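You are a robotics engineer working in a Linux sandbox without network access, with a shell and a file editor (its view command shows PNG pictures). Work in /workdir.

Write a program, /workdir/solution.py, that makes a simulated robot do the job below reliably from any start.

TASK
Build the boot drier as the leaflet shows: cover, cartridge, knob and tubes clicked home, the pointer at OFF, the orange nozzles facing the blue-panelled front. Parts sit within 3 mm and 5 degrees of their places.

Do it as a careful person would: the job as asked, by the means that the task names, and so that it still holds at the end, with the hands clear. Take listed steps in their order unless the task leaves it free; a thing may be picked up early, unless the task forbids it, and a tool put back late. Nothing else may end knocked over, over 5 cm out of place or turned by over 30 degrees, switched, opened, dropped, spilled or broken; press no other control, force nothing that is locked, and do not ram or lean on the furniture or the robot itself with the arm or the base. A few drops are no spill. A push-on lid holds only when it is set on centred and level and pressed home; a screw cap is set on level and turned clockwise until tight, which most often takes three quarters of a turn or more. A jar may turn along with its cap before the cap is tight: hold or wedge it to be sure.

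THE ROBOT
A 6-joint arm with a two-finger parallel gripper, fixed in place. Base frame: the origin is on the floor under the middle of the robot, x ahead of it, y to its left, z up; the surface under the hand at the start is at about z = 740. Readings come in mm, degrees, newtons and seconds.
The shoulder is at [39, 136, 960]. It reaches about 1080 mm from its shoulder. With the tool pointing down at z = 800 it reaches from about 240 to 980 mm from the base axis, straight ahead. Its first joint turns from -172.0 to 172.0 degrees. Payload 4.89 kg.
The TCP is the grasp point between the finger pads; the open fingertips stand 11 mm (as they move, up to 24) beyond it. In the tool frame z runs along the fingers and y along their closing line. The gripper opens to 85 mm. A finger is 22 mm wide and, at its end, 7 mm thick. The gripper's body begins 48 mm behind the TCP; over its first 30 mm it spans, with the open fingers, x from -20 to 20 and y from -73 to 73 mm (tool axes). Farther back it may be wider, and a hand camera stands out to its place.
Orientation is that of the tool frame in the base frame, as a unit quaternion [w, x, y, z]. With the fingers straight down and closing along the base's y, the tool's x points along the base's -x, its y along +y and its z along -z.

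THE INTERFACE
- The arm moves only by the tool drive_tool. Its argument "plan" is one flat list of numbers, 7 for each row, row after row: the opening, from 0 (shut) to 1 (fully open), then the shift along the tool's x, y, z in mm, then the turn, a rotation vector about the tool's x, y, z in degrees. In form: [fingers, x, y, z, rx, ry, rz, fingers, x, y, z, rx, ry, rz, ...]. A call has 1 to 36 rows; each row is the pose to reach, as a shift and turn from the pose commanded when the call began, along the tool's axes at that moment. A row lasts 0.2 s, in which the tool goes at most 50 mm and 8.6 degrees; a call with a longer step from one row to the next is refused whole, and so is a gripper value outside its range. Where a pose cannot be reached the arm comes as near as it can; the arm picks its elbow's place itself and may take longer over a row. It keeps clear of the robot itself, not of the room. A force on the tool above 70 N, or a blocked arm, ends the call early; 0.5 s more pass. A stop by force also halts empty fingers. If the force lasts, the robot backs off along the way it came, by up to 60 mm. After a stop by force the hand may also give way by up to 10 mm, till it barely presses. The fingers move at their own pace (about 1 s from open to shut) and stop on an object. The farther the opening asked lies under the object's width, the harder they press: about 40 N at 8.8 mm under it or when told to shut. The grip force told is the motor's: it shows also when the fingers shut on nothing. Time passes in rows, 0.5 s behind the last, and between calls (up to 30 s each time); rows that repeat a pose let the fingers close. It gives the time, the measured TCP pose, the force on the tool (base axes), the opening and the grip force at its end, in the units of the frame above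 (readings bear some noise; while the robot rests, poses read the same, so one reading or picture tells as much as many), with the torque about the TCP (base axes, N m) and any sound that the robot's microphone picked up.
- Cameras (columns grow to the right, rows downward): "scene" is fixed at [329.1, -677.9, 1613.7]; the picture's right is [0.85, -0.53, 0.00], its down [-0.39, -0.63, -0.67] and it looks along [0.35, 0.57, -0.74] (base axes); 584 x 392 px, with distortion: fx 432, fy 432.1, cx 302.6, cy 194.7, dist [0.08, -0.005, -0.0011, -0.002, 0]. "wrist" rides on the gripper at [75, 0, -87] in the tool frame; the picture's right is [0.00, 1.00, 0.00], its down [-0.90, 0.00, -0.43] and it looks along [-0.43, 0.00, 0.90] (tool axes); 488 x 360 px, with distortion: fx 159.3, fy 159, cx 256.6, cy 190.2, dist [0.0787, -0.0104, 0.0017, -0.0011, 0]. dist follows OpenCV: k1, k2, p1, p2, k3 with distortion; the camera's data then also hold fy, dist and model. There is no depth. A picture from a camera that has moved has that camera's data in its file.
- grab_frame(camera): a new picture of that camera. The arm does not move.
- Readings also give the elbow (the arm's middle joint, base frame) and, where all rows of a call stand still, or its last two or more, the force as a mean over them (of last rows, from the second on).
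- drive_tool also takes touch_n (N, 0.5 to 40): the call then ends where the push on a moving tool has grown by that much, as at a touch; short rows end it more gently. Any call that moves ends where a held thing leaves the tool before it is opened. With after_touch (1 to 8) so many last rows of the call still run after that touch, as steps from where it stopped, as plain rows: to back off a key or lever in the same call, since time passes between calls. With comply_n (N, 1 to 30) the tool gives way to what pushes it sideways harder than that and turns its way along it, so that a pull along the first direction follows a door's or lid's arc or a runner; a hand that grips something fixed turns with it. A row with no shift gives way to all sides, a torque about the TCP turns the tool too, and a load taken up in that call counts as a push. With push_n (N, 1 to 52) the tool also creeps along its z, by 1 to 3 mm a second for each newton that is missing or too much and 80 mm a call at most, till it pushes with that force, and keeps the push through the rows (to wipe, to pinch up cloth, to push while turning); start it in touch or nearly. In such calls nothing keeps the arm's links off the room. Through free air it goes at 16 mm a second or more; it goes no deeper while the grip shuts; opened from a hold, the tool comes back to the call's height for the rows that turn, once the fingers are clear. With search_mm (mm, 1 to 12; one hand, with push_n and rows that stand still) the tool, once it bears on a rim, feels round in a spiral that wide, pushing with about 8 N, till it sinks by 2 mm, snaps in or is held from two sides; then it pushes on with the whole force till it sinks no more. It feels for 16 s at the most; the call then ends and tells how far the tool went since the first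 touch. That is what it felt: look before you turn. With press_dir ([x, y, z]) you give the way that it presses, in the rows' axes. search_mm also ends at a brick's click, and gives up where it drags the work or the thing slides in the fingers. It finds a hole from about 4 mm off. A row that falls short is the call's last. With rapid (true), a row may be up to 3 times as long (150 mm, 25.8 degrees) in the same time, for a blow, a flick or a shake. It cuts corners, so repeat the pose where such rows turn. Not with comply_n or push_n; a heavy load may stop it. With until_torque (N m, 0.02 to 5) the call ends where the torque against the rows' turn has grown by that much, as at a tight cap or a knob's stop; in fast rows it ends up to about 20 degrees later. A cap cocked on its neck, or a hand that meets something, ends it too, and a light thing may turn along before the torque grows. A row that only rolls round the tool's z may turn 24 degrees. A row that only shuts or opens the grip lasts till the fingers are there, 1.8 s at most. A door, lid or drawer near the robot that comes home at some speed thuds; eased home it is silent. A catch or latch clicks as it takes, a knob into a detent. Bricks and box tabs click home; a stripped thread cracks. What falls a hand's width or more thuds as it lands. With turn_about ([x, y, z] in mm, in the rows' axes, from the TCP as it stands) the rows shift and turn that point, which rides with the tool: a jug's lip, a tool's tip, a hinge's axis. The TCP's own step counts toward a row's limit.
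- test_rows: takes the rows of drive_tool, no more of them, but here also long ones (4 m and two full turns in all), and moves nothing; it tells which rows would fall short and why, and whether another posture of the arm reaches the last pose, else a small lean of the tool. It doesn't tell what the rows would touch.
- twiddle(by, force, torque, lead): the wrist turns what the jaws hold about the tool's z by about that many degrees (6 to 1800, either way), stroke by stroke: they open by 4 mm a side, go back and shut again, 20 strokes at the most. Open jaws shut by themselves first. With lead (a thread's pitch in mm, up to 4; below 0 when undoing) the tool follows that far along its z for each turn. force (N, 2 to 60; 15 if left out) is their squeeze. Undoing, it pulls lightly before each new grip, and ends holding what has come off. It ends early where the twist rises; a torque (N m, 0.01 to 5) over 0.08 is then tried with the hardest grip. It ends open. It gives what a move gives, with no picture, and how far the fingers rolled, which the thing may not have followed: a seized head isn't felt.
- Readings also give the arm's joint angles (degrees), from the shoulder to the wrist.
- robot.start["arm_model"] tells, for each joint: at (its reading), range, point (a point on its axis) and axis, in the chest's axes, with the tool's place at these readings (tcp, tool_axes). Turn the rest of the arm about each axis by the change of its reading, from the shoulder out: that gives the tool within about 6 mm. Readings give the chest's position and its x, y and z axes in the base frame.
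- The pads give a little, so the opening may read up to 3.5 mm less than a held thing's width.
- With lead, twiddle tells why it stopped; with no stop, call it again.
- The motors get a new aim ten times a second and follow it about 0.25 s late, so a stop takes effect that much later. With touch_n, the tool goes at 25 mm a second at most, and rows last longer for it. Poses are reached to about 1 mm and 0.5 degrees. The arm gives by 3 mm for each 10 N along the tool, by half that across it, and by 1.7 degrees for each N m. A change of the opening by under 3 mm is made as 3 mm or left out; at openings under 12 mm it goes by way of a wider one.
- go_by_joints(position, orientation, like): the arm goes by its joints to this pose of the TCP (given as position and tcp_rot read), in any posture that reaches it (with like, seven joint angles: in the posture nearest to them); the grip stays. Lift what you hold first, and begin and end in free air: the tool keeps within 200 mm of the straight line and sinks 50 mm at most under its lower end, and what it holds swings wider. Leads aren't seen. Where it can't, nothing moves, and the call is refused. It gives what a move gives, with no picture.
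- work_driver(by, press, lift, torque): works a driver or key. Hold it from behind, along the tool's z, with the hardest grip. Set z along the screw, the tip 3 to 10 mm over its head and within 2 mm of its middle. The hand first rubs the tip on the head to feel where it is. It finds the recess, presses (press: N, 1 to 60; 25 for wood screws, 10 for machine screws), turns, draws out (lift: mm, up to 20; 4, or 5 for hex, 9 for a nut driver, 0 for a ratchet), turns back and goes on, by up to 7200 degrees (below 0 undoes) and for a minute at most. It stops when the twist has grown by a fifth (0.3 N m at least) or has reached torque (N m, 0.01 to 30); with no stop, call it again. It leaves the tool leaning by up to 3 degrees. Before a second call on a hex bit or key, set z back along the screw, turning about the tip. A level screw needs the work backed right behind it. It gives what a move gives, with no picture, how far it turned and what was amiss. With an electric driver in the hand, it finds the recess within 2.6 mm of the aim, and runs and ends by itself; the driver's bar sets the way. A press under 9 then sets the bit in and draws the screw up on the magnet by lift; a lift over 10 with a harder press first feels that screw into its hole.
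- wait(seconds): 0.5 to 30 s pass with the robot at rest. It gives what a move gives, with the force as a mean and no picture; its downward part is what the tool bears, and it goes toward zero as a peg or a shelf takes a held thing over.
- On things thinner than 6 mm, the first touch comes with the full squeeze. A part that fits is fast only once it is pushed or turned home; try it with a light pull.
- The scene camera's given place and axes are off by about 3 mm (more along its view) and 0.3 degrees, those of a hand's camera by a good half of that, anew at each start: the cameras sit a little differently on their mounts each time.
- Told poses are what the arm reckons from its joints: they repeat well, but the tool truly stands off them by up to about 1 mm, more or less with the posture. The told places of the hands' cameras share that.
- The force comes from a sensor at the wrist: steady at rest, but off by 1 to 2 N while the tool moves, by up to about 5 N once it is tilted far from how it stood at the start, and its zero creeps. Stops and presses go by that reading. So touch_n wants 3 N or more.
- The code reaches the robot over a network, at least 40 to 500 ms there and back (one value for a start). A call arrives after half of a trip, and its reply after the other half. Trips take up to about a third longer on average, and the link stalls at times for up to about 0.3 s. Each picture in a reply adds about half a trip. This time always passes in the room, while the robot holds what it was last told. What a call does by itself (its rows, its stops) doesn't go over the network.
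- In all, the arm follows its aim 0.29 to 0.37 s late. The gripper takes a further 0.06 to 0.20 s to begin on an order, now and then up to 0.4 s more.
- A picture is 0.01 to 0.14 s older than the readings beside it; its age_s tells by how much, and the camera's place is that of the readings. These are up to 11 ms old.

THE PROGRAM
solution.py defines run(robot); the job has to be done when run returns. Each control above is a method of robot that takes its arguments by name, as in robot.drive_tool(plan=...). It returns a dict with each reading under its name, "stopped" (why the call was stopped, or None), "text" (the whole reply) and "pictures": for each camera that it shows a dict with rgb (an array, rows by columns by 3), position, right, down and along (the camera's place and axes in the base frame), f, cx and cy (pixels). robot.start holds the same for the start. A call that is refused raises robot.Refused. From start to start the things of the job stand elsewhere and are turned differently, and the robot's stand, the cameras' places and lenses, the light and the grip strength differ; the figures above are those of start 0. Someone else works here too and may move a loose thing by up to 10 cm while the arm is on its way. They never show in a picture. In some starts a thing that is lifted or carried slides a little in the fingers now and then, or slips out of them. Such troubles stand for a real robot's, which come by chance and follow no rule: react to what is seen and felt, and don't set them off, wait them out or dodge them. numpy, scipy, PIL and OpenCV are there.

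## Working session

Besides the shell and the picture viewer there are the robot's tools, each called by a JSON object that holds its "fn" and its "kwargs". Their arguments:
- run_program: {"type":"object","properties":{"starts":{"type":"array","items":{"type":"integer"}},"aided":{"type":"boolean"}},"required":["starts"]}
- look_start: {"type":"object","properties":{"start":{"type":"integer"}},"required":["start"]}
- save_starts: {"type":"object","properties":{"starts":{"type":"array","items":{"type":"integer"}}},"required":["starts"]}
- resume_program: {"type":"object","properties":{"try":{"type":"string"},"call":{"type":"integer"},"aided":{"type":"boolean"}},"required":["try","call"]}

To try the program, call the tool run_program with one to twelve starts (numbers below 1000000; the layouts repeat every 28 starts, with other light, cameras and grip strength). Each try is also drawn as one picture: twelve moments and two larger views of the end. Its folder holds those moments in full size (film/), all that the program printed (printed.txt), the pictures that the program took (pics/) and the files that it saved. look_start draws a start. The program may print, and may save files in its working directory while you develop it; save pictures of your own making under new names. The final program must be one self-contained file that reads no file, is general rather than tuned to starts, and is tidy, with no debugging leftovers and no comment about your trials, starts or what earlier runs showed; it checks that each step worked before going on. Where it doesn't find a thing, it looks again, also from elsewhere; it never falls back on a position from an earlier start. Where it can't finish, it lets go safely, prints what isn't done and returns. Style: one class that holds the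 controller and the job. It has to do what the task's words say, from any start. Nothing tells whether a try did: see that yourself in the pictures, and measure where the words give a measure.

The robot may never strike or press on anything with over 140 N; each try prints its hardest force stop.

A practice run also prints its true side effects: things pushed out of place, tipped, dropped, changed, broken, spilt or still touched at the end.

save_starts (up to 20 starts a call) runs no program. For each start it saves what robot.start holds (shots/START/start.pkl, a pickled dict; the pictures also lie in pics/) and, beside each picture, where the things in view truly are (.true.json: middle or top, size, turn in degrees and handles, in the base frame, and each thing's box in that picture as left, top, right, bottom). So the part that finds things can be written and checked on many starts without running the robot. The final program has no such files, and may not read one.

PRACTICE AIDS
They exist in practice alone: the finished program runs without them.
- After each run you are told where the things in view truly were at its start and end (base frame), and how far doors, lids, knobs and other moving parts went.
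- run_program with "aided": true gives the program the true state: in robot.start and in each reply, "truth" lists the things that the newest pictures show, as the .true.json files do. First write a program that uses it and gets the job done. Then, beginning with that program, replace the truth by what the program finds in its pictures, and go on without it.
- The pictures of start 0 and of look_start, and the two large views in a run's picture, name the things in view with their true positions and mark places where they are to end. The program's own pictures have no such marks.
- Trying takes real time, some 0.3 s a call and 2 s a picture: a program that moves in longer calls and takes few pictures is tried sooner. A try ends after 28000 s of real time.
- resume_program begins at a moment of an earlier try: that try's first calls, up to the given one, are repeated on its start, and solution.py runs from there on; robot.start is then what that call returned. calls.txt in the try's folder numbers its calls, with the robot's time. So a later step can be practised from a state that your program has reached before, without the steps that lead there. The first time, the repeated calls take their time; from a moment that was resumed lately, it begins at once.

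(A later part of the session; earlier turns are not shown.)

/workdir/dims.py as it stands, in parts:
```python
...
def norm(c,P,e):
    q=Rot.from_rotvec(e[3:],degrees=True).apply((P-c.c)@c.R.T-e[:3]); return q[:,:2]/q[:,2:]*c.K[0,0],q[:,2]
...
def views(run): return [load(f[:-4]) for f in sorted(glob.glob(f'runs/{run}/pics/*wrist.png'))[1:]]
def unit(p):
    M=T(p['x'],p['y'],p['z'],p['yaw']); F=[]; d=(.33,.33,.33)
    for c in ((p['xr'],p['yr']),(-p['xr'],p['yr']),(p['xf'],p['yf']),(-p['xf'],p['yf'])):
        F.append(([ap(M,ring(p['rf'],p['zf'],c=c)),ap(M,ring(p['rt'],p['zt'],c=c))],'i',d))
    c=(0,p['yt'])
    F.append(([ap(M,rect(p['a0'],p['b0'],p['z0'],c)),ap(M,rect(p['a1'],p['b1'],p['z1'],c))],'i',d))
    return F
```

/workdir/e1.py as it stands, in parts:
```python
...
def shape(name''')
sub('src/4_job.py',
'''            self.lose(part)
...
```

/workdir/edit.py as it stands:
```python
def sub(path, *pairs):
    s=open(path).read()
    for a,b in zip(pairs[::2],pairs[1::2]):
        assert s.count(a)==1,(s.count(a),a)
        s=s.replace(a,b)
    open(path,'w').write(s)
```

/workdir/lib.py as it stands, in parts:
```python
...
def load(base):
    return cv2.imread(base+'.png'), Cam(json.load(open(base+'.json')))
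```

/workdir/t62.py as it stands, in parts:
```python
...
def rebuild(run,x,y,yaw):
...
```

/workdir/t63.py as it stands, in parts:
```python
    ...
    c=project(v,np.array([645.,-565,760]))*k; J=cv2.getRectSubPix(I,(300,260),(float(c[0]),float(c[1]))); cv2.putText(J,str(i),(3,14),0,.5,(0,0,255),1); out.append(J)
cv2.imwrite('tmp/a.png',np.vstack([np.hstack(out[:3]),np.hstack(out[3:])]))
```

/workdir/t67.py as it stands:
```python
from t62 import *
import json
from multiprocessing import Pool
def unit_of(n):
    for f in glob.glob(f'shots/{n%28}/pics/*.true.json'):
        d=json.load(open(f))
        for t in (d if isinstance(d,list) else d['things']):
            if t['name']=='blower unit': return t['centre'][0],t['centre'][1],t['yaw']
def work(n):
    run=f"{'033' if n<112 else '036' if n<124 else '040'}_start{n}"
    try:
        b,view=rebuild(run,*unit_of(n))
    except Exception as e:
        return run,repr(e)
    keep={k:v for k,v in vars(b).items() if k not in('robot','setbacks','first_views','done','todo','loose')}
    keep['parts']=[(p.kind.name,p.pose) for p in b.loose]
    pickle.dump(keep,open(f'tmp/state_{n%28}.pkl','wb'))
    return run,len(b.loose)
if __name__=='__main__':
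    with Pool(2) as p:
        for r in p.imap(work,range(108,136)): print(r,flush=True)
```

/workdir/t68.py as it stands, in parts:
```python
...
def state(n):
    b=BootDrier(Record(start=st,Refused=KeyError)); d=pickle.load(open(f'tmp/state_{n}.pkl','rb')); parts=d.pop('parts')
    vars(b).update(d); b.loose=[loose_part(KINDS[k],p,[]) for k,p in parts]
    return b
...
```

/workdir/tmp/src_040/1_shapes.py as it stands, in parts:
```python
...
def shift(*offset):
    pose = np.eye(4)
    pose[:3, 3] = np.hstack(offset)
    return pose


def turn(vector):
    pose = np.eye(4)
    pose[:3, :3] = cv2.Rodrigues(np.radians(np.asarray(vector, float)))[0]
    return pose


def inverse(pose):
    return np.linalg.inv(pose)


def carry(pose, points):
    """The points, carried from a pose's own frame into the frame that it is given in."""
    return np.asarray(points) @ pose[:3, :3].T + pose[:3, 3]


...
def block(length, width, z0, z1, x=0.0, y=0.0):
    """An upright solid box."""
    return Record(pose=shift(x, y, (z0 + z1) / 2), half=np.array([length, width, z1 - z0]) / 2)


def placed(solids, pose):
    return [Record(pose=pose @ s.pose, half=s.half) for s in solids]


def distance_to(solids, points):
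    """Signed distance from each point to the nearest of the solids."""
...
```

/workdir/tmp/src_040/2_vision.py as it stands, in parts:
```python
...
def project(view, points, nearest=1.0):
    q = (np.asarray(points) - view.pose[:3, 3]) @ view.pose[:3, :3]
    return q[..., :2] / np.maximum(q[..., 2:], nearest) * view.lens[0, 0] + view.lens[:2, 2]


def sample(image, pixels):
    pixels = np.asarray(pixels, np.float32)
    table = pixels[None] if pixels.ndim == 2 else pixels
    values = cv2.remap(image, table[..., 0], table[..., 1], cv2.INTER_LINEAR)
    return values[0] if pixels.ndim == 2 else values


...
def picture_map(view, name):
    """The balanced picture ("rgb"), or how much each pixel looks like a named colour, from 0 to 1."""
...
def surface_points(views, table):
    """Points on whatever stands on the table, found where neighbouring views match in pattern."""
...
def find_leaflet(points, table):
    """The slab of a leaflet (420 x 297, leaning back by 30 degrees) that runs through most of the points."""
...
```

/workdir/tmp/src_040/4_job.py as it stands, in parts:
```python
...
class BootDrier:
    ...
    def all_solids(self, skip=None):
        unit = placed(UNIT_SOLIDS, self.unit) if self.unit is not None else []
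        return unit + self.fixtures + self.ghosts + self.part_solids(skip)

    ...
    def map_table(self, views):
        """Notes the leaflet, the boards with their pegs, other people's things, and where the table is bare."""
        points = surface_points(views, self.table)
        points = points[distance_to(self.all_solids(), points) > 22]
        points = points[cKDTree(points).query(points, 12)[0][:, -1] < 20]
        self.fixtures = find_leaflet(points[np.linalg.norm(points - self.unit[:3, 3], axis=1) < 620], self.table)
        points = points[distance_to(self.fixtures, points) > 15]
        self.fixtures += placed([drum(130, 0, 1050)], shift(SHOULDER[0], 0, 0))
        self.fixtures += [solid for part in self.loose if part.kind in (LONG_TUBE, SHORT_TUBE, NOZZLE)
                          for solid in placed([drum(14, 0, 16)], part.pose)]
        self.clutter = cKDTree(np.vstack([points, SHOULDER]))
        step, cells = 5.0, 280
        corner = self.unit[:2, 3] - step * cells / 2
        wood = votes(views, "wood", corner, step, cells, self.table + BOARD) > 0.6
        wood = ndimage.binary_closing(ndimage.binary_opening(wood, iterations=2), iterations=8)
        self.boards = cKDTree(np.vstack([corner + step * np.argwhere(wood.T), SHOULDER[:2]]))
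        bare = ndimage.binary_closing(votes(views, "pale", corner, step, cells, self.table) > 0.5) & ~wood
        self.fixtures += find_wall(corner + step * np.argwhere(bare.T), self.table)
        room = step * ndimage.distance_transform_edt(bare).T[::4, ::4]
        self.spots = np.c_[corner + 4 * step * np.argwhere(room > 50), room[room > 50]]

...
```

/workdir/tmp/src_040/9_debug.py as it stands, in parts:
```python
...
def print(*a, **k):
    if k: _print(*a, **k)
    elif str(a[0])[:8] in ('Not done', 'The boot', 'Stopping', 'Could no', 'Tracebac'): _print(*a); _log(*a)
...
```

```bash
cd /workdir && ls -d runs/*_start{20,48,76,104,132} 2>/dev/null; for d in runs/*_start{20,48,76,104}; do [ -f $d/printed.txt ] && { echo == $d; grep -v "^ " $d/printed.txt | grep -i "filter" | head -8 | cut -c1-200; }; done; python3 - <<'EOF'
import json,glob
for n in (20,14,16,11):
  for f in glob.glob(f'shots/{n}/pics/*.true.json'):
    d=json.load(open(f)); d=d if isinstance(d,list) else d['things']
    for t in d:
        if 'leaflet' in t['name'] or (n==20 and 'filter' in t['name']): print(n,f[-20:],t)
EOF
grep -n "def find_leaflet" -A32 src/2_vision.py; grep -n "def hand_balls" -A26 src/*.py; awk '{print $2,$4}' runs/040_start132/calls.txt | sed -n 225,300p | tr '\n' ';'
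```

```text
runs/010_start20
runs/015_start20
runs/016_start20
runs/027_start48
runs/031_start76
runs/033_start104
runs/040_start132
== runs/010_start20
== runs/015_start20
== runs/016_start20
== runs/027_start48
== runs/031_start76
== runs/033_start104
20 /000_wrist.true.json {'name': 'air filter', 'centre': [866.0, -612.0, 751.0], 'size': [72.0, 44.0, 22.0], 'yaw': 66.0, 'tilt': 0, 'foot_top_z': [740.0, 762.0], 'box': [126, 245, 151, 263]}
20 /000_wrist.true.json {'name': 'blue filter cover', 'centre': [487.0, -33.0, 762.0], 'size': [86.0, 58.0, 28.0], 'yaw': -93.0, 'tilt': 0, 'foot_top_z': [748.0, 776.0], 'box': [335, 110, 396, 144]}
20 /000_wrist.true.json {'name': 'filter board', 'centre': [602.0, -543.0, 752.0], 'size': [140.0, 290.0, 24.0], 'yaw': -94.0, 'tilt': 0, 'foot_top_z': [740.0, 764.0], 'box': [84, 106, 179, 226]}
20 /000_scene.true.json {'name': 'air filter', 'centre': [866.0, -612.0, 751.0], 'size': [72.0, 44.0, 22.0], 'yaw': 66.0, 'tilt': 0, 'foot_top_z': [740.0, 762.0], 'box': [480, 290, 519, 329]}
20 /000_scene.true.json {'name': 'blue filter cover', 'centre': [487.0, -33.0, 762.0], 'size': [86.0, 58.0, 28.0], 'yaw': -93.0, 'tilt': 0, 'foot_top_z': [748.0, 776.0], 'box': [192, 176, 226, 211]}
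20 /000_scene.true.json {'name': 'filter board', 'centre': [602.0, -543.0, 752.0], 'size': [140.0, 290.0, 24.0], 'yaw': -94.0, 'tilt': 0, 'foot_top_z': [740.0, 764.0], 'box': [275, 288, 451, 396]}
16 /000_wrist.true.json {'name': 'leaflet', 'centre': [879.0, -250.0, 873.0], 'size': [420.0, 193.0, 265.0], 'yaw': -90.0, 'tilt': 0, 'foot_top_z': [740.0, 1005.0], 'box': [73, 216, 270, 359]}
16 /000_scene.true.json {'name': 'leaflet', 'centre': [879.0, -250.0, 873.0], 'size': [420.0, 193.0, 265.0], 'yaw': -90.0, 'tilt': 0, 'foot_top_z': [740.0, 1005.0], 'box': [130, 19, 342, 234]}
559:def find_leaflet(points, table):
560-    """The slab of a leaflet (420 x 297, leaning back by 30 degrees) that runs through most of the points."""
561-    best = np.zeros((0, 3))
562-    for yaw in range(0, 360, 2):
563-        frame = shift(0, 0, table) @ turn(Z * yaw) @ turn(Y * 30)
564-        local = carry(inverse(frame), points)
565-        counts, ends = np.histogram(local[:, 0], np.arange(-1500, 1500, 5))
566-        local = local[np.abs(local[:, 0] - ends[np.convolve(counts, [1, 1], "valid").argmax() + 1]) < 6]
567-        if len(local) > len(best):
568-            best, pose = local, frame
569-    if len(best) < 250:
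570-        return []
571-    best = best[np.abs(best[:, 1] - np.median(best[:, 1])) < 300]
572-    left, right = np.percentile(best[:, 1], (0.5, 99.5))
573-    base = np.median(best[:, 0]) * np.tan(np.radians(30))
574-    return placed([block(30, max(840 - (right - left), 424), base, base + 305, np.median(best[:, 0]) + 13,
575-                         (left + right) / 2)], pose)
576-
577-
578-def find_wall(bare, table):
579-    """The wall behind the table, from places where the table is bare: their straightest border is its front edge."""
580-    borders = []
581-    for yaw in range(-70, 71):
582-        counts, ends = np.histogram(bare @ turn(Z * yaw)[:2, 0], np.arange(0, 600, 2))
583-        rises = np.convolve(counts, np.repeat([1, -1], 10), "valid")
584-        borders.append((rises.max(), yaw, ends[rises.argmax() + 10]))
585-    _, yaw, front = max(borders)
586-    return placed([block(400, 4000, table - 100, table + 1500, front + TABLE_DEPTH + 200)], turn(Z * yaw))
src/1_shapes.py:119:def hand_balls(opening):
src/1_shapes.py-120-    """Balls (x, y, z, radius) that fill the hand and wrist; the finger pads come first."""
src/1_shapes.py-121-    y, z = min(opening, OPEN) / 2, fingertip(min(opening, OPEN))
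src/1_shapes.py-122-    balls = [(x, side * (y + 3.5), z - depth, 3.5)
src/1_shapes.py-123-             for depth in (3.5, 12, 22, 32) for x in (-8, 0, 8) for side in (-1, 1)]
src/1_shapes.py-124-    for side in (-1, 1):
src/1_shapes.py-125-        for x in (-7, 7):
src/1_shapes.py-126-            balls += [(x, side * (y + 7.5), z - 22, 6), (x, side * (y + 9), z - 34, 7),
src/1_shapes.py-127-                      (x, side * (y + 20), z - 49, 10), (x, side * (y + 26), z - 66, 10)]
src/1_shapes.py-128-        for x in (-12, 12):
src/1_shapes.py-129-            balls += [(x, side * (12.7 + k * (y - 5)), -81 + k * (z + 32), 8) for k in (0.3, 0.65, 1)]
src/1_shapes.py-130-        balls += [(0, side * (y / 2 + 32), -76, 21), (0, side * 24, -86, 24)]
src/1_shapes.py-131-    balls += [(0, 0, depth, 40) for depth in (-100, -135, -165, -200)] + [(0, 0, -74, 24)]
src/1_shapes.py-132-    balls += [(0, 0, -245, 52), (0, 0, -280, 48), (-44, 0, -95, 17), (-44, 0, -120, 17),
src/1_shapes.py-133-              (55, 0, -122, 14), (82, -12, -102, 22), (82, 12, -102, 22)]
src/1_shapes.py-134-    return np.array(balls, float)
src/1_shapes.py-135-
src/1_shapes.py-136-
src/1_shapes.py-137-# ---------------------------------------------------------------- the kit
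src/1_shapes.py-138-
src/1_shapes.py-139-ALL_ROUND = range(0, 360, 15)
src/1_shapes.py-140-LEANS = [0, 180] + [side * a for a in (10, 20, 30, 38, 45, 52, 60, 75, 90, 105, 120, 135, 150, 165) for side in (1, -1)]
src/1_shapes.py-141-
src/1_shapes.py-142-
src/1_shapes.py-143-def outline(pieces, colour):
src/1_shapes.py-144-    """The edge of a thing of this colour that is made of these convex pieces."""
src/1_shapes.py-145-    return Record(hulls=[np.vstack(p) for p in pieces], window=False, colour=colour, sign=0, facing=None, sunk=-1.0)
679.9 drive_tool;683.9 drive_tool;685.4 drive_tool;688.8 drive_tool;689.0 grab_frame;691.3 drive_tool;691.5 grab_frame;693.8 drive_tool;694.0 grab_frame;696.3 drive_tool;696.5 grab_frame;699.2 drive_tool;701.5 drive_tool;701.7 grab_frame;704.4 drive_tool;704.6 grab_frame;707.4 drive_tool;707.5 grab_frame;710.3 drive_tool;710.5 grab_frame;714.8 drive_tool;719.1 drive_tool;720.6 drive_tool;733.8 drive_tool;738.7 drive_tool;738.8 grab_frame;740.7 drive_tool;742.3 drive_tool;744.6 drive_tool;744.8 grab_frame;746.7 drive_tool;746.8 grab_frame;749.0 drive_tool;749.2 grab_frame;783.3 drive_tool;785.8 drive_tool;791.0 drive_tool;794.7 drive_tool;798.8 drive_tool;801.2 drive_tool;803.5 drive_tool;817.5 drive_tool;821.6 drive_tool;823.6 drive_tool;823.8 grab_frame;826.1 drive_tool;826.3 grab_frame;828.7 drive_tool;828.9 grab_frame;831.2 drive_tool;831.4 grab_frame;834.1 drive_tool;836.4 drive_tool;836.5 grab_frame;839.3 drive_tool;839.5 grab_frame;842.3 drive_tool;842.4 grab_frame;845.2 drive_tool;845.4 grab_frame;849.6 drive_tool;853.6 drive_tool;855.2 drive_tool;868.4 drive_tool;873.3 drive_tool;873.5 grab_frame;875.6 drive_tool;877.3 drive_tool;880.8 drive_tool;881.0 grab_frame;882.8 drive_tool;883.0 grab_frame;884.6 drive_tool;884.9 grab_frame;919.0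 drive_tool;921.8 drive_tool;
```

```bash
cd /workdir && cat > t70.py <<'EOF'
from t68 import *
import json,glob
for n in range(28):
    b=state(n); s=b.fixtures[0]; tr=None
    for f in glob.glob(f'shots/{n}/pics/*.true.json'):
        d=json.load(open(f)); d=d if isinstance(d,list) else d['things']
        for t in d:
            if t['name']=='leaflet': tr=t
    off=(inverse(s.pose)@np.r_[tr['centre'],1])[:3].round() if tr else None
    print(n,s.pose[:3,3].round(),np.round(s.half),off, tr and tr['size'])
EOF
python3 t70.py; grep -n "def surface_points" -A42 src/2_vision.py
```

```text
0 [951. -79. 866.] [ 15. 212. 152.] None None
1 [ 739. -676.  866.] [ 15. 241. 152.] None None
2 [ 866. -302.  866.] [ 15. 212. 153.] None None
3 [ 965. -276.  866.] [ 15. 227. 152.] None None
4 [ 793. -258.  866.] [ 15. 212. 152.] [ 9.  1. 13.] [420.0, 193.0, 265.0]
5 [ 842. -217.  867.] [ 15. 223. 152.] None None
6 [ 907. -291.  866.] [ 15. 221. 153.] None None
7 [ 938. -274.  866.] [ 15. 232. 152.] None None
8 [ 914. -171.  866.] [ 15. 221. 152.] None None
9 [ 862. -332.  866.] [ 15. 223. 152.] None None
10 [ 867. -255.  866.] [ 15. 212. 153.] None None
11 [ 866. -248.  866.] [ 15. 212. 153.] None None
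12 [ 714. -717.  867.] [ 15. 212. 152.] None None
13 [ 860. -227.  866.] [ 15. 212. 153.] None None
14 [ 845. -288.  866.] [ 15. 212. 153.] None None
15 [ 833. -140.  866.] [ 15. 212. 152.] [ 9. -0. 13.] [420.0, 193.0, 265.0]
16 [ 866. -229.  867.] [ 15. 228. 152.] [  8. -21.  12.] [420.0, 193.0, 265.0]
17 [ 855. -216.  865.] [ 15. 212. 152.] None None
18 [ 855. -281.  866.] [ 15. 231. 152.] None None
19 [965.  33. 866.] [ 15. 220. 152.] None None
20 [ 914. -291.  865.] [ 15. 246. 152.] None None
21 [ 866. -181.  866.] [ 15. 223. 153.] None None
22 [721. 710. 866.] [ 15. 227. 152.] None None
23 [ 862. -365.  866.] [ 15. 218. 152.] None None
24 [ 862. -242.  866.] [ 15. 212. 153.] None None
25 [ 903. -161.  866.] [ 15. 224. 152.] None None
26 [ 831. -222.  866.] [ 15. 222. 152.] None None
27 [ 866. -192.  866.] [ 15. 229. 153.] None None
522:def surface_points(views, table):
523-    """Points on whatever stands on the table, found where neighbouring views match in pattern."""
524-    def blur(image):
525-        return cv2.blur(image, (7, 7))
526-
527-    greys = [np.log(picture_map(v, "rgb")).mean(2).astype(np.float32) for v in views]
528-    eyes = np.array([v.pose[:3, 3] for v in views])
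529-    rows, columns = greys[0].shape
530-    levels = table + np.arange(-18, 300, 6)
531-    clouds = []
532-    for view, grey, eye in zip(views, greys, eyes):
533-        mean = blur(grey)
534-        contrast = np.sqrt(np.maximum(blur(grey * grey) - mean ** 2, 1e-6))
535-        partners = np.argsort(np.linalg.norm(eyes - eye, axis=1))[1:5]
536-        best, height = np.zeros((2, rows, columns), np.float32)
537-        for z in levels:
538-            to_level = inverse(level_to_picture(view, (0, 0), 1, z))
539-            first, second = np.zeros((2, rows, columns), np.float32)
540-            for k in partners:
541-                h = level_to_picture(views[k], (0, 0), 1, z) @ to_level
542-                other, free = (warped(image, h, (columns, rows)) for image in (greys[k], views[k].free))
543-                level = blur(other)
544-                match = free * (blur(grey * other) - mean * level) / (
545-                    contrast * np.sqrt(np.maximum(blur(other * other) - level ** 2, 1e-4)))
546-                first, second = np.maximum(first, match), np.maximum(second, np.minimum(first, match))
547-            height[second > best] = z
548-            best = np.maximum(best, second)
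549-        v, u = np.nonzero((best > 0.8) & (contrast > 0.04) & (view.free > 0) & (height > table + 16))
550-        rays = np.c_[u, v, np.ones(len(u))] @ (view.pose[:3, :3] @ inverse(view.lens)).T
551-        clouds.append(eye + rays * ((height[v, u] - eye[2]) / np.minimum(rays[:, 2], -0.05))[:, None])
552-    trees = [cKDTree(cloud) for cloud in clouds]
553-    points = np.vstack(clouds)
554-    points = points[np.unique(np.round(points / 6), axis=0, return_index=True)[1]]
555-    seen = sum(tree.query(points, 3, distance_upper_bound=7)[0][:, 2] < 7 for tree in trees)
556-    return points[seen >= 3]
557-
558-
559-def find_leaflet(points, table):
560-    """The slab of a leaflet (420 x 297, leaning back by 30 degrees) that runs through most of the points."""
561-    best = np.zeros((0, 3))
562-    for yaw in range(0, 360, 2):
563-        frame = shift(0, 0, table) @ turn(Z * yaw) @ turn(Y * 30)
564-        local = carry(inverse(frame), points)
```

```bash
cd /workdir && grep -n "^def " src/2_vision.py | tr '\n' ';'; echo; sed -n '/^def picture_map/,/^def fit_part/p' src/2_vision.py | head -230
```

```text
8:def ramp(value, low, high):;12:def neutral_colour(images):;21:def make_view(picture, white, mount=np.eye(4), tool=None, opening=OPEN):;45:def project(view, points, nearest=1.0):;50:def sample(image, pixels):;57:def warped(image, homography, size):;62:def picture_map(view, name):;93:def colour_share(views, colour, points):;100:def level_to_picture(view, corner, step, z):;106:def votes(views, colour, corner, step, cells, z):;119:def search(views, template, poses, centre, radius, step, count):;146:def contour(view, feature, pose):;180:def hidden(view, points, solids):;190:def find_edges(view, feature, pose, reach, blockers):;232:def fit(views, features, pose, pivot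, slack, axes=np.eye(4), reaches=(6, 4, 3, 2, 1.5), blockers=(), mount=None):;283:def point_knob(views, pose):;295:def face_pleats(views, pose):;314:def fit_part(views, kind, pose, pivot, slack, **options):;325:def levelled(kind, pose):;334:def foot(kind, pose):;339:def worth(kind, seen, table):;344:def refit_part(views, kind, pose, floors, blockers, freedom=4.0):;360:def filter_outlines(views, floors, centre):;373:def tumbled_fit(views, kind, pose, floors, blockers):;389:def resting(kind, rest, yaw, floor):;395:def rest_yaws(kind, rest):;403:def part_template(kind, rest):;414:def resting_poses(views, kind, rests, floor, centre, radius, count):;424:def tumbled_poses(views, kind, table, centre, radius, blockers, count):;449:def fitted_parts(views, kind, guesses, floors, blockers):;461:def changed_places(views, earlier, unit):;482:def unit_template(done):;495:def seated_features(step, pose=np.eye(4)):;502:def unit_features(done, begun=()):;514:def find_unit(views, done, table, centre, radius, blockers=()):;522:def surface_points(views, table):;559:def find_leaflet(points, table):;578:def find_wall(bare, table):;
def picture_map(view, name):
    """The balanced picture ("rgb"), or how much each pixel looks like a named colour, from 0 to 1."""
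    if name not in view.maps:
        if name == "rgb":
            value = view.raw / view.white
        else:
            r, g, b = cv2.split(np.log(cv2.GaussianBlur(picture_map(view, "rgb"), (0, 0), 0.8)))
            red, blue = r - g, b - g
            if name in HUES:
                hue = np.array(HUES[name]) / np.dot(HUES[name], HUES[name])
                along, across = red * hue[0] + blue * hue[1], red * hue[1] - blue * hue[0]
                least = 0.55 if name == "orange" else 0.35
                value = ramp(along, least, least + 0.2) * ramp(np.abs(across) / np.maximum(along, 0.1), 0.38, 0.22)
            elif name == "dark":
                bluish = 0.2 * ramp(blue - red, 0.14, 0.26) - 0.45 * ramp(blue - red, 0.1, -0.02)
                value = ramp(g - bluish, -0.42, -0.67) * ramp(np.hypot(red + 0.07, blue - 0.1), 0.33, 0.2)
            elif name == "wood":
                value = (ramp(red - blue, 0.12, 0.2) * ramp(red, 0.02, 0.06)
                         * ramp(blue, -0.05, -0.1) * ramp(blue, -0.7, -0.5))
            elif name == "edge":
                slopes = sum(cv2.Sobel(image, -1, k, 1 - k) ** 2 for image in (r, g, b) for k in (0, 1))
                value = cv2.GaussianBlur(ramp(np.log(slopes + 1e-6), -5, 0), (0, 0), 1.5)
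            elif name == "pale":
                value = ramp(g, -0.65, -0.4) * ramp(np.hypot(red, blue - 0.03), 0.22, 0.12)
            else:  # white
                value = (ramp(cv2.GaussianBlur(blue, (0, 0), 1.2), 0.01, 0.03) * ramp(g, -0.5, -0.12)
                         * ramp(np.hypot(red, blue - 0.05), 0.14, 0.08))
        view.maps[name] = value.astype(np.float32)
    return view.maps[name]


def colour_share(views, colour, points):
    """The share of the points that show a colour, of those that the views take in."""
    free, like = (np.hstack([sample(image(view), project(view, points)) for view in views])
                  for image in (lambda view: view.free, lambda view: picture_map(view, colour)))
    return free @ like / max(free.sum(), 1)


def level_to_picture(view, corner, step, z):
    """The homography from a grid on a level plane to a view's pixels."""
    grid = np.array([[step, 0, corner[0]], [0, step, corner[1]], [0, 0, z], [0, 0, 1]])
    return view.lens @ inverse(view.pose)[:3] @ grid


def votes(views, colour, corner, step, cells, z):
    """For each cell of a level grid, the share of the views that show this colour there."""
    total, count = np.zeros((2, cells, cells), np.float32)
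    index = np.arange(cells, dtype=np.float32)
    for view in views:
        h = level_to_picture(view, corner, step, z)
        ahead = h[2, 0] * index + h[2, 1] * index[:, None] + h[2, 2] > 20
        free = warped(view.free, h, (cells, cells)) * ahead
        total += free * warped(picture_map(view, colour), h, (cells, cells))
        count += free
    return total / np.maximum(count, min(2, len(views)) * 0.75)


def search(views, template, poses, centre, radius, step, count):
    """Slides a template of (colour, points, weight) over the table in each pose; gives its best places."""
    margin = int(max(np.linalg.norm(points, axis=1).max() for _, points, _ in template) / step) + 2
    span = 2 * int(radius / step) + 1
    corner = np.asarray(centre[:2]) - (span // 2 + margin) * step
    planes = {}
    best, which = np.full((span, span), -9, np.float32), np.zeros((span, span), int)
    for k, pose in enumerate(poses):
        score = np.zeros((span, span), np.float32)
        for colour, points, weight in template:
            points = carry(pose, points)
            for (i, j), z in zip(np.round(points[:, :2] / step).astype(int) + margin, 6 * np.round(points[:, 2] / 6)):
                if (colour, z) not in planes:
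                    planes[colour, z] = votes(views, colour, corner, step, span + 2 * margin, z)
                score += weight / len(points) * planes[colour, z][j:j + span, i:i + span]
        which[score > best] = k
        best = np.maximum(best, score)
    found = []
    for _ in range(count):
        j, i = np.unravel_index(best.argmax(), best.shape)
        found.append((best[j, i], shift(corner + (np.array([i, j]) + margin) * step, 0) @ poses[which[j, i]]))
        cv2.circle(best, (int(i), int(j)), int(28 / step), -9, -1)
    return found


# ---------------------------------------------------------------- fitting shapes to pictures

def contour(view, feature, pose):
    """Points along a feature's edge (in its own frame) and the edge's outward normals in the picture."""
    eye = carry(inverse(pose), view.pose[:3, 3])
    nothing = np.zeros((0, 3)), np.zeros((0, 2))
    if feature.facing is not None and angle_between(eye - feature.hulls[0].mean(0), feature.facing) > 72:
        return nothing
    polygons = []
    for hull in feature.hulls:
        world = carry(pose, hull)
        if ((world - view.pose[:3, 3]) @ view.pose[:3, 2]).min() < 20:
            return nothing
        pixels = project(view, world)
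        order = cv2.convexHull(pixels.astype(np.float32), returnPoints=False)[:, 0]
        sides = np.roll(pixels[order], -1, 0) - pixels[order]
        lengths = np.linalg.norm(sides, axis=1) + 1e-9
        polygons.append((hull[order], pixels[order], sides, lengths, sides[:, ::-1] * [1, -1] / lengths[:, None]))
    points, normals = [], []
    for k, (corners, pixels, sides, lengths, outward) in enumerate(polygons):
        ends = np.r_[0, np.cumsum(lengths)]
        along = np.arange(0.5, ends[-1], max(2.5, ends[-1] / 120))
        i = np.searchsorted(ends, along, "right") - 1
        part = ((along - ends[i]) / lengths[i])[:, None]
        here = pixels[i] + part * sides[i]
        spots = corners[i] + part * (np.roll(corners, -1, 0)[i] - corners[i])
        keep = spots[:, 2] > feature.sunk
        for m, (_, others, _, _, beyond) in enumerate(polygons):
            if m != k:
                outside = (here @ beyond.T - (others * beyond).sum(1)).max(1)
                keep &= outside < -0.7 if feature.window else outside > (0.05 if m < k else -0.05)
        points.append(spots[keep])
        normals.append(outward[i][keep])
    return np.vstack(points), np.vstack(normals)


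def hidden(view, points, solids):
    """Which points lie behind the solids, seen from the view."""
    rays = view.pose[:3, 3] - points
    rays /= np.linalg.norm(rays, axis=1)[:, None]
    middle = points.mean(0) + np.arange(0, 260, 20)[:, None] * rays.mean(0)
    spread = np.linalg.norm(points - points.mean(0), axis=1).max() + 15
    near = [s for s in solids if distance_to([s], middle).min() < spread]
    return distance_to(near, points[:, None] + rays[:, None] * np.arange(8, 260, 12)[:, None]).min(1) < -1


def find_edges(view, feature, pose, reach, blockers):
    """Looks across a feature's expected edge, up to reach steps each way, for the edge in the picture.

    A step is a pixel or, close to the camera, as many pixels as cover 0.7 mm.
    """
    points, normals = contour(view, feature, pose)
    if len(points):
        pixels = project(view, carry(pose, points))
        depth = (carry(pose, points) - view.pose[:3, 3]) @ view.pose[:3, 2]
        normals = normals * np.maximum(0.7 * view.lens[0, 0] / depth, 1)[:, None]
        keep = np.minimum(sample(view.free, pixels + normals), sample(view.free, pixels - normals)) > 0.99
        if keep.any():
            keep &= ~hidden(view, carry(pose, points), blockers)
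        points, normals, pixels = points[keep], normals[keep], pixels[keep]
    if len(points) < 4:
        return None
    offsets = np.arange(-reach - 2.5, reach + 2.6, 0.5)
    lines = pixels[:, None] + normals[:, None] * offsets[:, None]
    sideways = (normals[:, ::-1] * [1, -1])[:, None]
    colours = sum(sample(picture_map(view, "rgb"), lines + k * sideways) for k in (-1.2, 0, 1.2)) / 3
    blur = max(0.9 * (reach - 2), 0.01)
    colours = ndimage.gaussian_filter1d(colours, blur, axis=1, mode="nearest")
    slope = (colours[:, 6:-2] - colours[:, 2:-6]) * (0.5 + 0.15 * blur)
    strength = slope.mean(2) * feature.sign if feature.sign else np.sqrt((slope ** 2).mean(2))
    merit = strength * np.exp(-0.5 * (offsets[4:-4] / (reach + 0.5)) ** 2) * (sample(view.free, lines)[:, 4:-4] > 0.99)
    inside = outside = np.ones(len(points))
    if feature.colour == "white":
        inside = sample(picture_map(view, "pale"), lines)[:, :5].max(1)
    elif feature.colour:
        like = sample(picture_map(view, feature.colour), lines)
        inside, outside = like[:, :5].max(1), 1 - like[:, -5]
        merit = merit * (0.1 + like[:, :-8]) * (1.25 - like[:, 8:])
    peaks = (strength[:, 1:-1] >= strength[:, :-2]) & (strength[:, 1:-1] > strength[:, 2:])
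    rows, k = np.arange(len(points)), (merit[:, 1:-1] * peaks).argmax(1) + 1
    before, top, after = strength[rows, k - 1], strength[rows, k], strength[rows, k + 1]
    offset = offsets[4:-4][k] + 0.25 * np.clip((before - after) / np.minimum(before - 2 * top + after, -1e-9), -1, 1)
    weight = ramp(top, 0.008, 0.03) * peaks[rows, k - 1] * (merit[rows, k] > 0)
    return Record(view=view, feature=feature, points=points, across=normals / (normals ** 2).sum(1)[:, None],
                  offset=offset, weight=weight, inside=inside, outside=outside,
                  found=pixels + normals * offset[:, None])


def fit(views, features, pose, pivot, slack, axes=np.eye(4), reaches=(6, 4, 3, 2, 1.5), blockers=(), mount=None):
    """Moves a pose until its features lie on the pictures' edges.

    slack tells how freely it may shift along and turn about the given axes. Blur makes outlines and
    patches look a little larger or smaller than they are, so that is fitted too; with mount, so is the
    camera's pose on the hand. The score runs from 0 (nothing fits) to 1.
    """
    about = shift(carry(pose, pivot) - axes[:3, 3]) @ axes
    local = inverse(about) @ pose
    slack = np.r_[slack, [2, 2, 3, 0.25, 0.25, 0.25] if mount is not None else [], 0.35, 0.35]
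    x = np.zeros(len(slack))

    def state(values):
        if mount is not None:
            for view in views:
                view.pose = view.told @ shift(values[6:9]) @ turn(values[9:12])
        return about @ shift(values[:3]) @ turn(values[3:6]) @ local

    def swell(values, window):
        return np.where(window, values[-2], values[-1] - 0.35)

    def misses(values):
        now = state(values)
        return np.hstack([((project(e.view, carry(now, e.points)) - e.found) * e.across).sum(1)
                          + swell(values, e.feature.window) for e in edges])

    for reach in (*reaches, None):
        now = state(x)
        edges = [find_edges(v, f, now, reach or 2.0, blockers) for v in views for f in features]
        edges = [e for e in edges if e]
        if not edges:
            return Record(pose=pose, score=0.0, marks=0.0, mount=mount)
        weight = np.hstack([e.weight for e in edges])
        if reach is None:
            break
        miss = misses(x)
        slopes = np.array([(misses(x + d) - miss) / 0.01 for d in 0.01 * np.eye(len(x))]).T
        change = np.zeros(len(x))
        for _ in range(4):
            w = 0.3 * weight / (1 + ((miss + slopes @ change) / (0.3 * reach)) ** 2) / (0.15 + 0.2 * reach) ** 2
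            change = -np.linalg.solve(slopes.T @ (slopes * w[:, None]) + np.diag(slack ** -2.0),
                                      slopes.T @ (w * miss) + x / slack ** 2)
        x = x + change
    offset, inside, outside = (np.hstack([getattr(e, name) for e in edges]) for name in ("offset", "inside", "outside"))
    marked = np.hstack([[e.feature.window] * len(e.weight) for e in edges])
    support = weight * np.exp(-0.5 * ((offset - np.clip(swell(x, marked), -1, 0.6)) / 0.8) ** 2)
    return Record(pose=now, marks=support[marked].mean() - 0.4 if marked.any() else 0.0,
                  score=support.mean() * np.sqrt(inside.mean() * outside.mean()) * ramp(len(weight), 5, 25),
                  mount=shift(x[6:9]) @ turn(x[9:12]) if mount is not None else None)


def point_knob(views, pose):
    """The knob's pose, turned so that its pointer lies on the brightest spoke of its top."""
    angles = np.arange(0, 360, 3)
    spokes = np.array([carry(pose @ turn(Z * a), [(0, r, 21) for r in (6, 9, 12, 15)]) for a in angles])
    brightness = np.zeros(len(angles))
    for view in views:
        pixels = project(view, spokes)
        seen = sample(view.free, pixels) * sample(picture_map(view, "rgb"), pixels).mean(2)
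        brightness += np.median(seen, axis=1) / np.linalg.norm(view.pose[:3, 3] - pose[:3, 3]) ** 2
```

```bash
cd /workdir && cat > t71.py <<'EOF'
from t67 import *
import time
def slab(points,table):
    best = np.zeros((0, 3))
    for yaw in range(0, 360, 2):
        frame = shift(0, 0, table) @ turn(Z * yaw) @ turn(Y * 30)
        local = carry(inverse(frame), points)
        counts, ends = np.histogram(local[:, 0], np.arange(-1500, 1500, 5))
        local = local[np.abs(local[:, 0] - ends[np.convolve(counts, [1, 1], "valid").argmax() + 1]) < 6]
        if len(local) > len(best):
            best, pose = local, frame
    best = best[np.abs(best[:, 1] - np.median(best[:, 1])) < 300]
    left, right = np.percentile(best[:, 1], (0.5, 99.5))
    base = np.median(best[:, 0]) * np.tan(np.radians(30))
    return pose@shift(np.median(best[:,0]),(left+right)/2,base), right-left
def work(n):
    run=f"{'033' if n<112 else '036' if n<124 else '040'}_start{n}"
    b,view=rebuild(run,*unit_of(n)); V=[view(i) for i in range(1,9)]
    b.fixtures=[]
    points = surface_points(V, b.table)
    points = points[distance_to(b.all_solids(), points) > 22]
    points = points[cKDTree(points).query(points, 12)[0][:, -1] < 20]
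    pose,span=slab(points[np.linalg.norm(points - b.unit[:3, 3], axis=1) < 620], b.table)
    ys,zs=np.arange(-300,301,2.),np.arange(-20,330,2.)
    P=carry(pose,np.stack(np.broadcast_arrays(0,ys[None,:],zs[::-1,None]),-1).reshape(-1,3))
    tot=0;cnt=0
    for v in V:
        px=project(v,P); f=sample(v.free,px); tot=tot+f[:,None]*sample(picture_map(v,'rgb'),px); cnt=cnt+f
    I=(tot/np.maximum(cnt,1e-3)[:,None]).reshape(len(zs),len(ys),3)
    pickle.dump((pose,span,I,cnt.reshape(len(zs),len(ys))),open(f'tmp/leaf_{n%28}.pkl','wb'))
    return n%28,pose[:3,3].round(),round(span)
if __name__=='__main__':
    with Pool(2) as p:
        for r in p.imap(work,range(108,136)): print(r,flush=True)
    out=[]
    for n in range(28):
        pose,span,I,c=pickle.load(open(f'tmp/leaf_{n}.pkl','rb')); J=np.clip(I[...,::-1]*170,0,255).astype(np.uint8).copy()
        for y in (-span/2,span/2): cv2.line(J,(int(150+y/2),0),(int(150+y/2),10),(0,0,255))
        cv2.putText(J,str(n),(3,14),0,.5,(0,0,255),1); out.append(J)
    cv2.imwrite('tmp/a.png',np.vstack([np.hstack(out[i:i+4]) for i in range(0,28,4)]))
EOF
OMP_NUM_THREADS=1 timeout 575 python3 t71.py | tr '\n' ' '
```

```text
multiprocessing.pool.RemoteTraceback: 
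"""
Traceback (most recent call last):
  File "/workdir/t71.py", line 28, in work
    px=project(v,P); f=sample(v.free,px); tot=tot+f[:,None]*sample(picture_map(v,'rgb'),px); cnt=cnt+f
                       ~~~~~~^^^^^^^^^^^
  File "/workdir/sol.py", line 332, in sample
    values = cv2.remap(image, table[..., 0], table[..., 1], cv2.INTER_LINEAR)
cv2.error: OpenCV(4.12.0) /io/opencv/modules/imgproc/src/imgwarp.cpp:1713: error: (-215:Assertion failed) dst.cols < SHRT_MAX && dst.rows < SHRT_MAX && src.cols < SHRT_MAX && src.rows < SHRT_MAX in function 'remap'

"""

The above exception was the direct cause of the following exception:

Traceback (most recent call last):
  File "/workdir/t71.py", line 34, in <module>
    for r in p.imap(work,range(108,136)): print(r,flush=True)
             ~~~~~~^^^^^^^^^^^^^^^^^^^^^
cv2.error: OpenCV(4.12.0) /io/opencv/modules/imgproc/src/imgwarp.cpp:1713: error: (-215:Assertion failed) dst.cols < SHRT_MAX && dst.rows < SHRT_MAX && src.cols < SHRT_MAX && src.rows < SHRT_MAX in function 'remap'
```

```bash
cd /workdir && sed -n 45,60p src/2_vision.py; python3 - <<'EOF'
s=open('t71.py').read()
s=s.replace("px=project(v,P); f=sample(v.free,px); tot=tot+f[:,None]*sample(picture_map(v,'rgb'),px); cnt=cnt+f","px=project(v,P).reshape(len(zs),len(ys),2); f=sample(v.free,px).ravel(); tot=tot+f[:,None]*sample(picture_map(v,'rgb'),px).reshape(-1,3); cnt=cnt+f")
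s=s.replace("    pickle.dump((pose,span,I","    pickle.dump([(v.raw,v.pose,v.lens,v.free,v.white) for v in V],open(f'tmp/leafv_{n%28}.pkl','wb'))\n    pickle.dump((pose,span,I")
open('t71.py','w').write(s)
EOF
OMP_NUM_THREADS=1 timeout 575 python3 t71.py | tr '\n' ' '
```

```text
def project(view, points, nearest=1.0):
    q = (np.asarray(points) - view.pose[:3, 3]) @ view.pose[:3, :3]
    return q[..., :2] / np.maximum(q[..., 2:], nearest) * view.lens[0, 0] + view.lens[:2, 2]


def sample(image, pixels):
    pixels = np.asarray(pixels, np.float32)
    table = pixels[None] if pixels.ndim == 2 else pixels
    values = cv2.remap(image, table[..., 0], table[..., 1], cv2.INTER_LINEAR)
    return values[0] if pixels.ndim == 2 else values


def warped(image, homography, size):
    """A new image whose pixels are taken from where the homography sends them."""
    return cv2.warpPerspective(image, homography, size, flags=cv2.INTER_LINEAR | cv2.WARP_INVERSE_MAP)

(24, array([ 775., -243.,  740.]), 422) (25, array([ 815., -164.,  740.]), 393) (26, array([ 744., -224.,  740.]), 397) (27, array([ 779., -194.,  741.]), 378) (0, array([864., -82., 741.]), 434) (1, array([ 674., -617.,  740.]), 348) (2, array([ 779., -302.,  741.]), 434) (3, array([ 877., -275.,  740.]), 386) (4, array([ 705., -258.,  741.]), 425) (5, array([ 754., -216.,  741.]), 398) (6, array([ 820., -291.,  740.]), 397) (7, array([ 850., -269.,  741.]), 375) (8, array([ 826., -171.,  741.]), 397) (9, array([ 775., -334.,  741.]), 399) (10, array([ 779., -257.,  741.]), 429) (11, array([ 778., -248.,  741.]), 433) (12, array([ 652., -656.,  741.]), 419) (13, array([ 773., -228.,  740.]), 432) (14, array([ 757., -286.,  740.]), 420) (15, array([ 745., -143.,  740.]), 431) (16, array([ 779., -230.,  741.]), 385) (17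, array([ 768., -216.,  740.]), 428) (18, array([ 768., -281.,  740.]), 377) (19, array([877.,  32., 741.]), 399) 
```

```bash
cd /workdir && sed -i 's/range(108,136)/range(132,136)/' t71.py && OMP_NUM_THREADS=1 timeout 575 python3 t71.py | tr '\n' ' '
```

```text
(20, array([ 827., -290.,  739.]), 345) (21, array([ 779., -181.,  741.]), 394) (22, array([652., 655., 741.]), 368) (23, array([ 775., -366.,  740.]), 403) 
```

View /workdir/tmp/a.png

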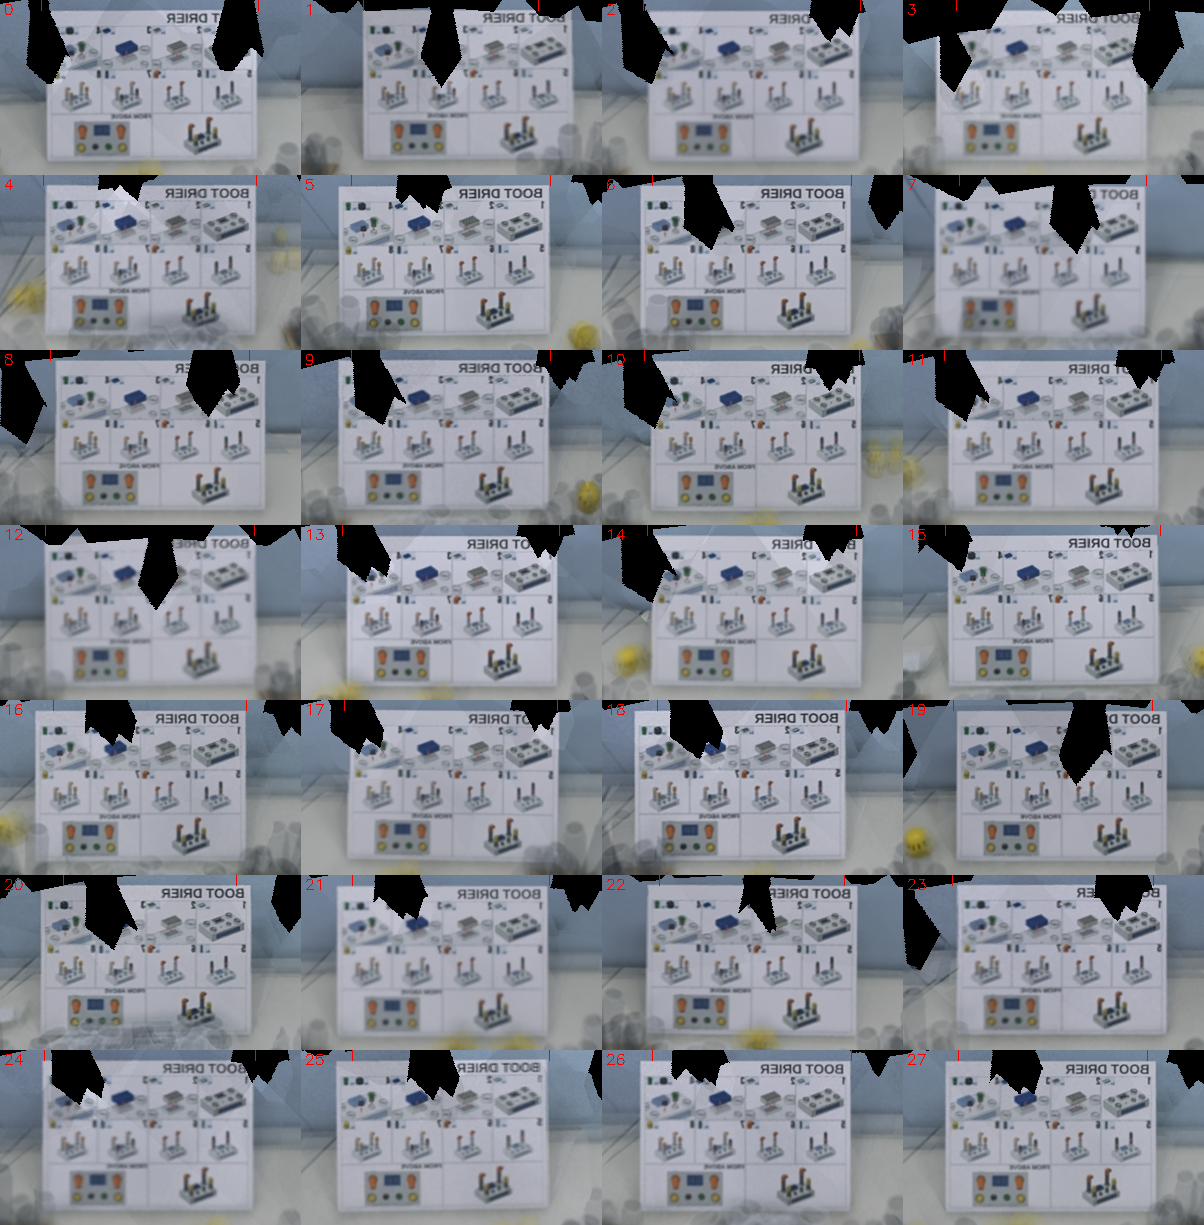

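```bash
cd /workdir && cat > t72.py <<'EOF'
from sol import *; from dev import *
out=[]
for n in range(28):
    V=[Record(raw=r,pose=p,lens=l,free=f,white=w,maps={}) for r,p,l,f,w in pickle.load(open(f'tmp/leafv_{n}.pkl','rb'))]
    pose,span,I,c=pickle.load(open(f'tmp/leaf_{n}.pkl','rb'))
    across=np.arange(-280,281,2)
    grid=carry(pose,np.array([[(0,y,z) for y in across] for z in range(40,280,8)]))
    rise=0
    for v in V:
        px=project(v,grid); free=sample(v.free,px)>0.99; blue=sample(picture_map(v,'rgb'),px)[...,2]
        rise=rise+(np.clip(blue[:,4:]-blue[:,:-4],-.1,.1)*free[:,4:]*free[:,:-4]).sum(0)
    s=rise[:-210]-rise[210:]; k=s.argmax(); mid=across[k+2]+210
    rest=np.delete(s,np.arange(max(k-5,0),min(k+6,len(s)))).max()
    print(n,round(span),mid,round(s[k],1),round(rest,1),round(rise[k],1),round(rise[k+210],1),carry(pose,(0,mid,0)).round())
    J=np.clip(I[...,::-1]*170,0,255).astype(np.uint8).copy()
    for y in (mid-210,mid+210): cv2.line(J,(int(150+y/2),150),(int(150+y/2),174),(0,0,255))
    cv2.putText(J,str(n),(3,114),0,.5,(0,0,255),1); out.append(J[95:])
cv2.imwrite('tmp/a.png',np.vstack([np.hstack(out[i:i+4]) for i in range(0,28,4)]))
EOF
python3 t72.py
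```

```text
0 434 4 18.9 3.3 9.2 -9.7 [864. -78. 741.]
1 348 32 19.3 4.1 11.1 -8.2 [ 697. -595.  740.]
2 434 0 21.0 1.4 8.8 -12.2 [ 779. -302.  741.]
3 386 -26 12.5 3.7 5.5 -7.0 [ 877. -301.  740.]
4 425 0 24.6 4.0 12.0 -12.6 [ 705. -258.  741.]
5 398 -14 23.2 4.5 11.1 -12.1 [ 754. -230.  741.]
6 397 -14 21.7 4.5 10.8 -10.9 [ 820. -305.  740.]
7 375 -26 19.3 4.0 8.1 -11.2 [ 849. -295.  741.]
8 397 22 20.5 3.4 11.4 -9.1 [ 826. -149.  741.]
9 399 -16 20.3 5.0 9.6 -10.7 [ 775. -350.  741.]
10 429 8 18.9 3.6 9.3 -9.6 [ 779. -249.  741.]
11 433 2 21.0 2.6 9.1 -11.9 [ 778. -246.  741.]
12 419 0 19.1 1.2 9.6 -9.5 [ 652. -656.  741.]
13 432 -2 23.6 1.7 10.9 -12.7 [ 773. -230.  740.]
14 420 10 19.6 3.0 9.7 -9.9 [ 758. -276.  740.]
15 431 0 25.4 2.4 10.4 -15.0 [ 745. -143.  740.]
16 385 -22 22.5 5.4 10.8 -11.7 [ 779. -252.  741.]
17 428 4 20.9 1.7 10.7 -10.2 [ 768. -212.  740.]
18 377 -26 22.2 4.5 11.0 -11.2 [ 768. -307.  740.]
19 399 16 21.5 2.3 11.0 -10.5 [877.  48. 741.]
20 345 -10 21.2 3.1 10.5 -10.7 [ 827. -300.  739.]
21 394 -18 22.9 6.1 12.0 -10.9 [ 779. -199.  741.]
22 368 0 20.7 1.9 10.4 -10.3 [652. 655. 741.]
23 403 18 21.2 2.6 11.2 -10.0 [ 775. -348.  740.]
24 422 -6 24.1 2.1 11.0 -13.1 [ 775. -249.  740.]
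25 393 -18 22.4 4.9 11.0 -11.4 [ 816. -182.  740.]
26 397 -16 23.9 5.6 12.2 -11.7 [ 744. -240.  740.]
27 378 -6 23.3 4.6 11.9 -11.4 [ 779. -200.  741.]
```

View /workdir/tmp/a.png

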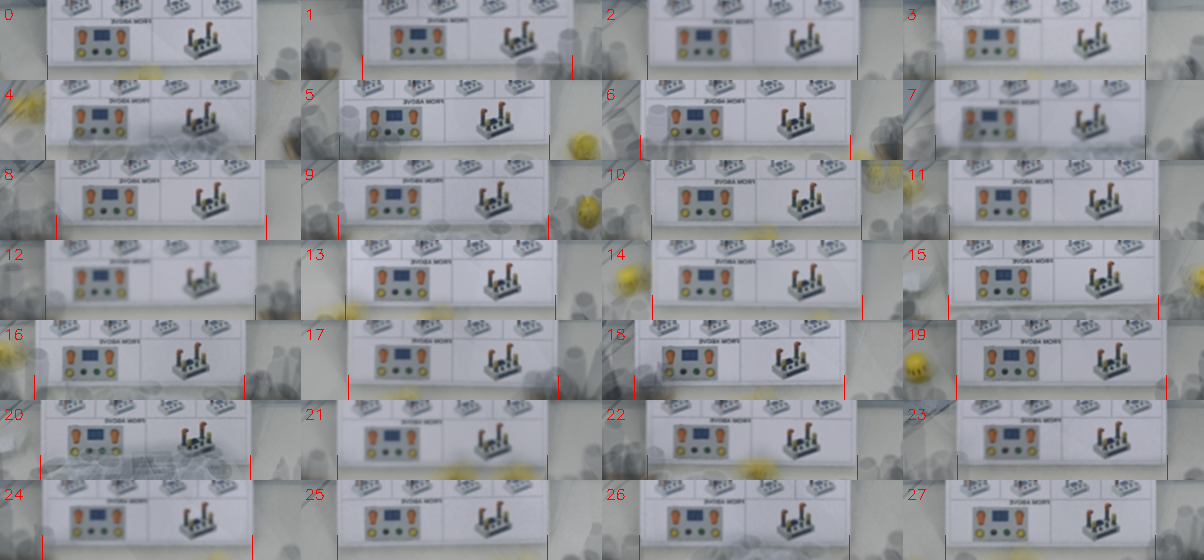

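```bash
cd /workdir && python3 - <<'EOF'
from edit import sub
sub('src/2_vision.py','''def find_leaflet(points, table):
    """The slab of a leaflet (420 x 297, leaning back by 30 degrees) that runs through most of the points."""
''','''def find_leaflet(views, points, table):
    """The slab of a leaflet (420 x 297, leaning back by 30 degrees) that runs through most of the points.

    Its ends are where the white of its paper begins and ends in the views.
    """
''','''    best = best[np.abs(best[:, 1] - np.median(best[:, 1])) < 300]
    left, right = np.percentile(best[:, 1], (0.5, 99.5))
    base = np.median(best[:, 0]) * np.tan(np.radians(30))
    return placed([block(30, max(840 - (right - left), 424), base, base + 305, np.median(best[:, 0]) + 13,
                         (left + right) / 2)], pose)
''','''    best = best[np.abs(best[:, 1] - np.median(best[:, 1])) < 300]
    depth, across = np.median(best[:, 0]), np.percentile(best[:, 1], (0.5, 99.5)).mean() + np.arange(-290, 291, 2)
    base, rise = depth * np.tan(np.radians(30)), 0
    grid = carry(pose, np.array([[(depth, y, base + z) for y in across] for z in range(40, 280, 8)]))
    for view in views:
        pixels = project(view, grid)
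        free, blue = sample(view.free, pixels) > 0.99, sample(picture_map(view, "rgb"), pixels)[..., 2]
        rise += (np.clip(blue[:, 4:] - blue[:, :-4], -0.1, 0.1) * free[:, 4:] * free[:, :-4]).sum(0)
    middle = across[np.argmax(rise[:-210] - rise[210:]) + 2] + 210
    return placed([block(30, 426, base, base + 305, depth + 13, middle)], pose)
''')
sub('src/4_job.py','''        self.fixtures = find_leaflet(points[np.linalg.norm(points - self.unit[:3, 3], axis=1) < 620], self.table)
''','''        near = np.linalg.norm(points - self.unit[:3, 3], axis=1) < 620
        self.fixtures = find_leaflet(views, points[near], self.table)
''')
EOF
cat build.sh; awk '{print $1,$2,$4,$5,$6,$7,$8,$9}' runs/040_start126/calls.txt | grep -v "grab_frame *$" | grep -v "drive_tool *$" | head
```

```text
#!/bin/bash
# ./build.sh [final]  -> solution.py (with the debug layer unless final) and sol.py (never with it)
cd /workdir && cat src/[0-8]_*.py > sol.py && if [ "$1" = final ]; then cp sol.py solution.py; else cat sol.py src/9_debug.py > solution.py; fi
288 782.6 wait     
318 850.8 wait     
```

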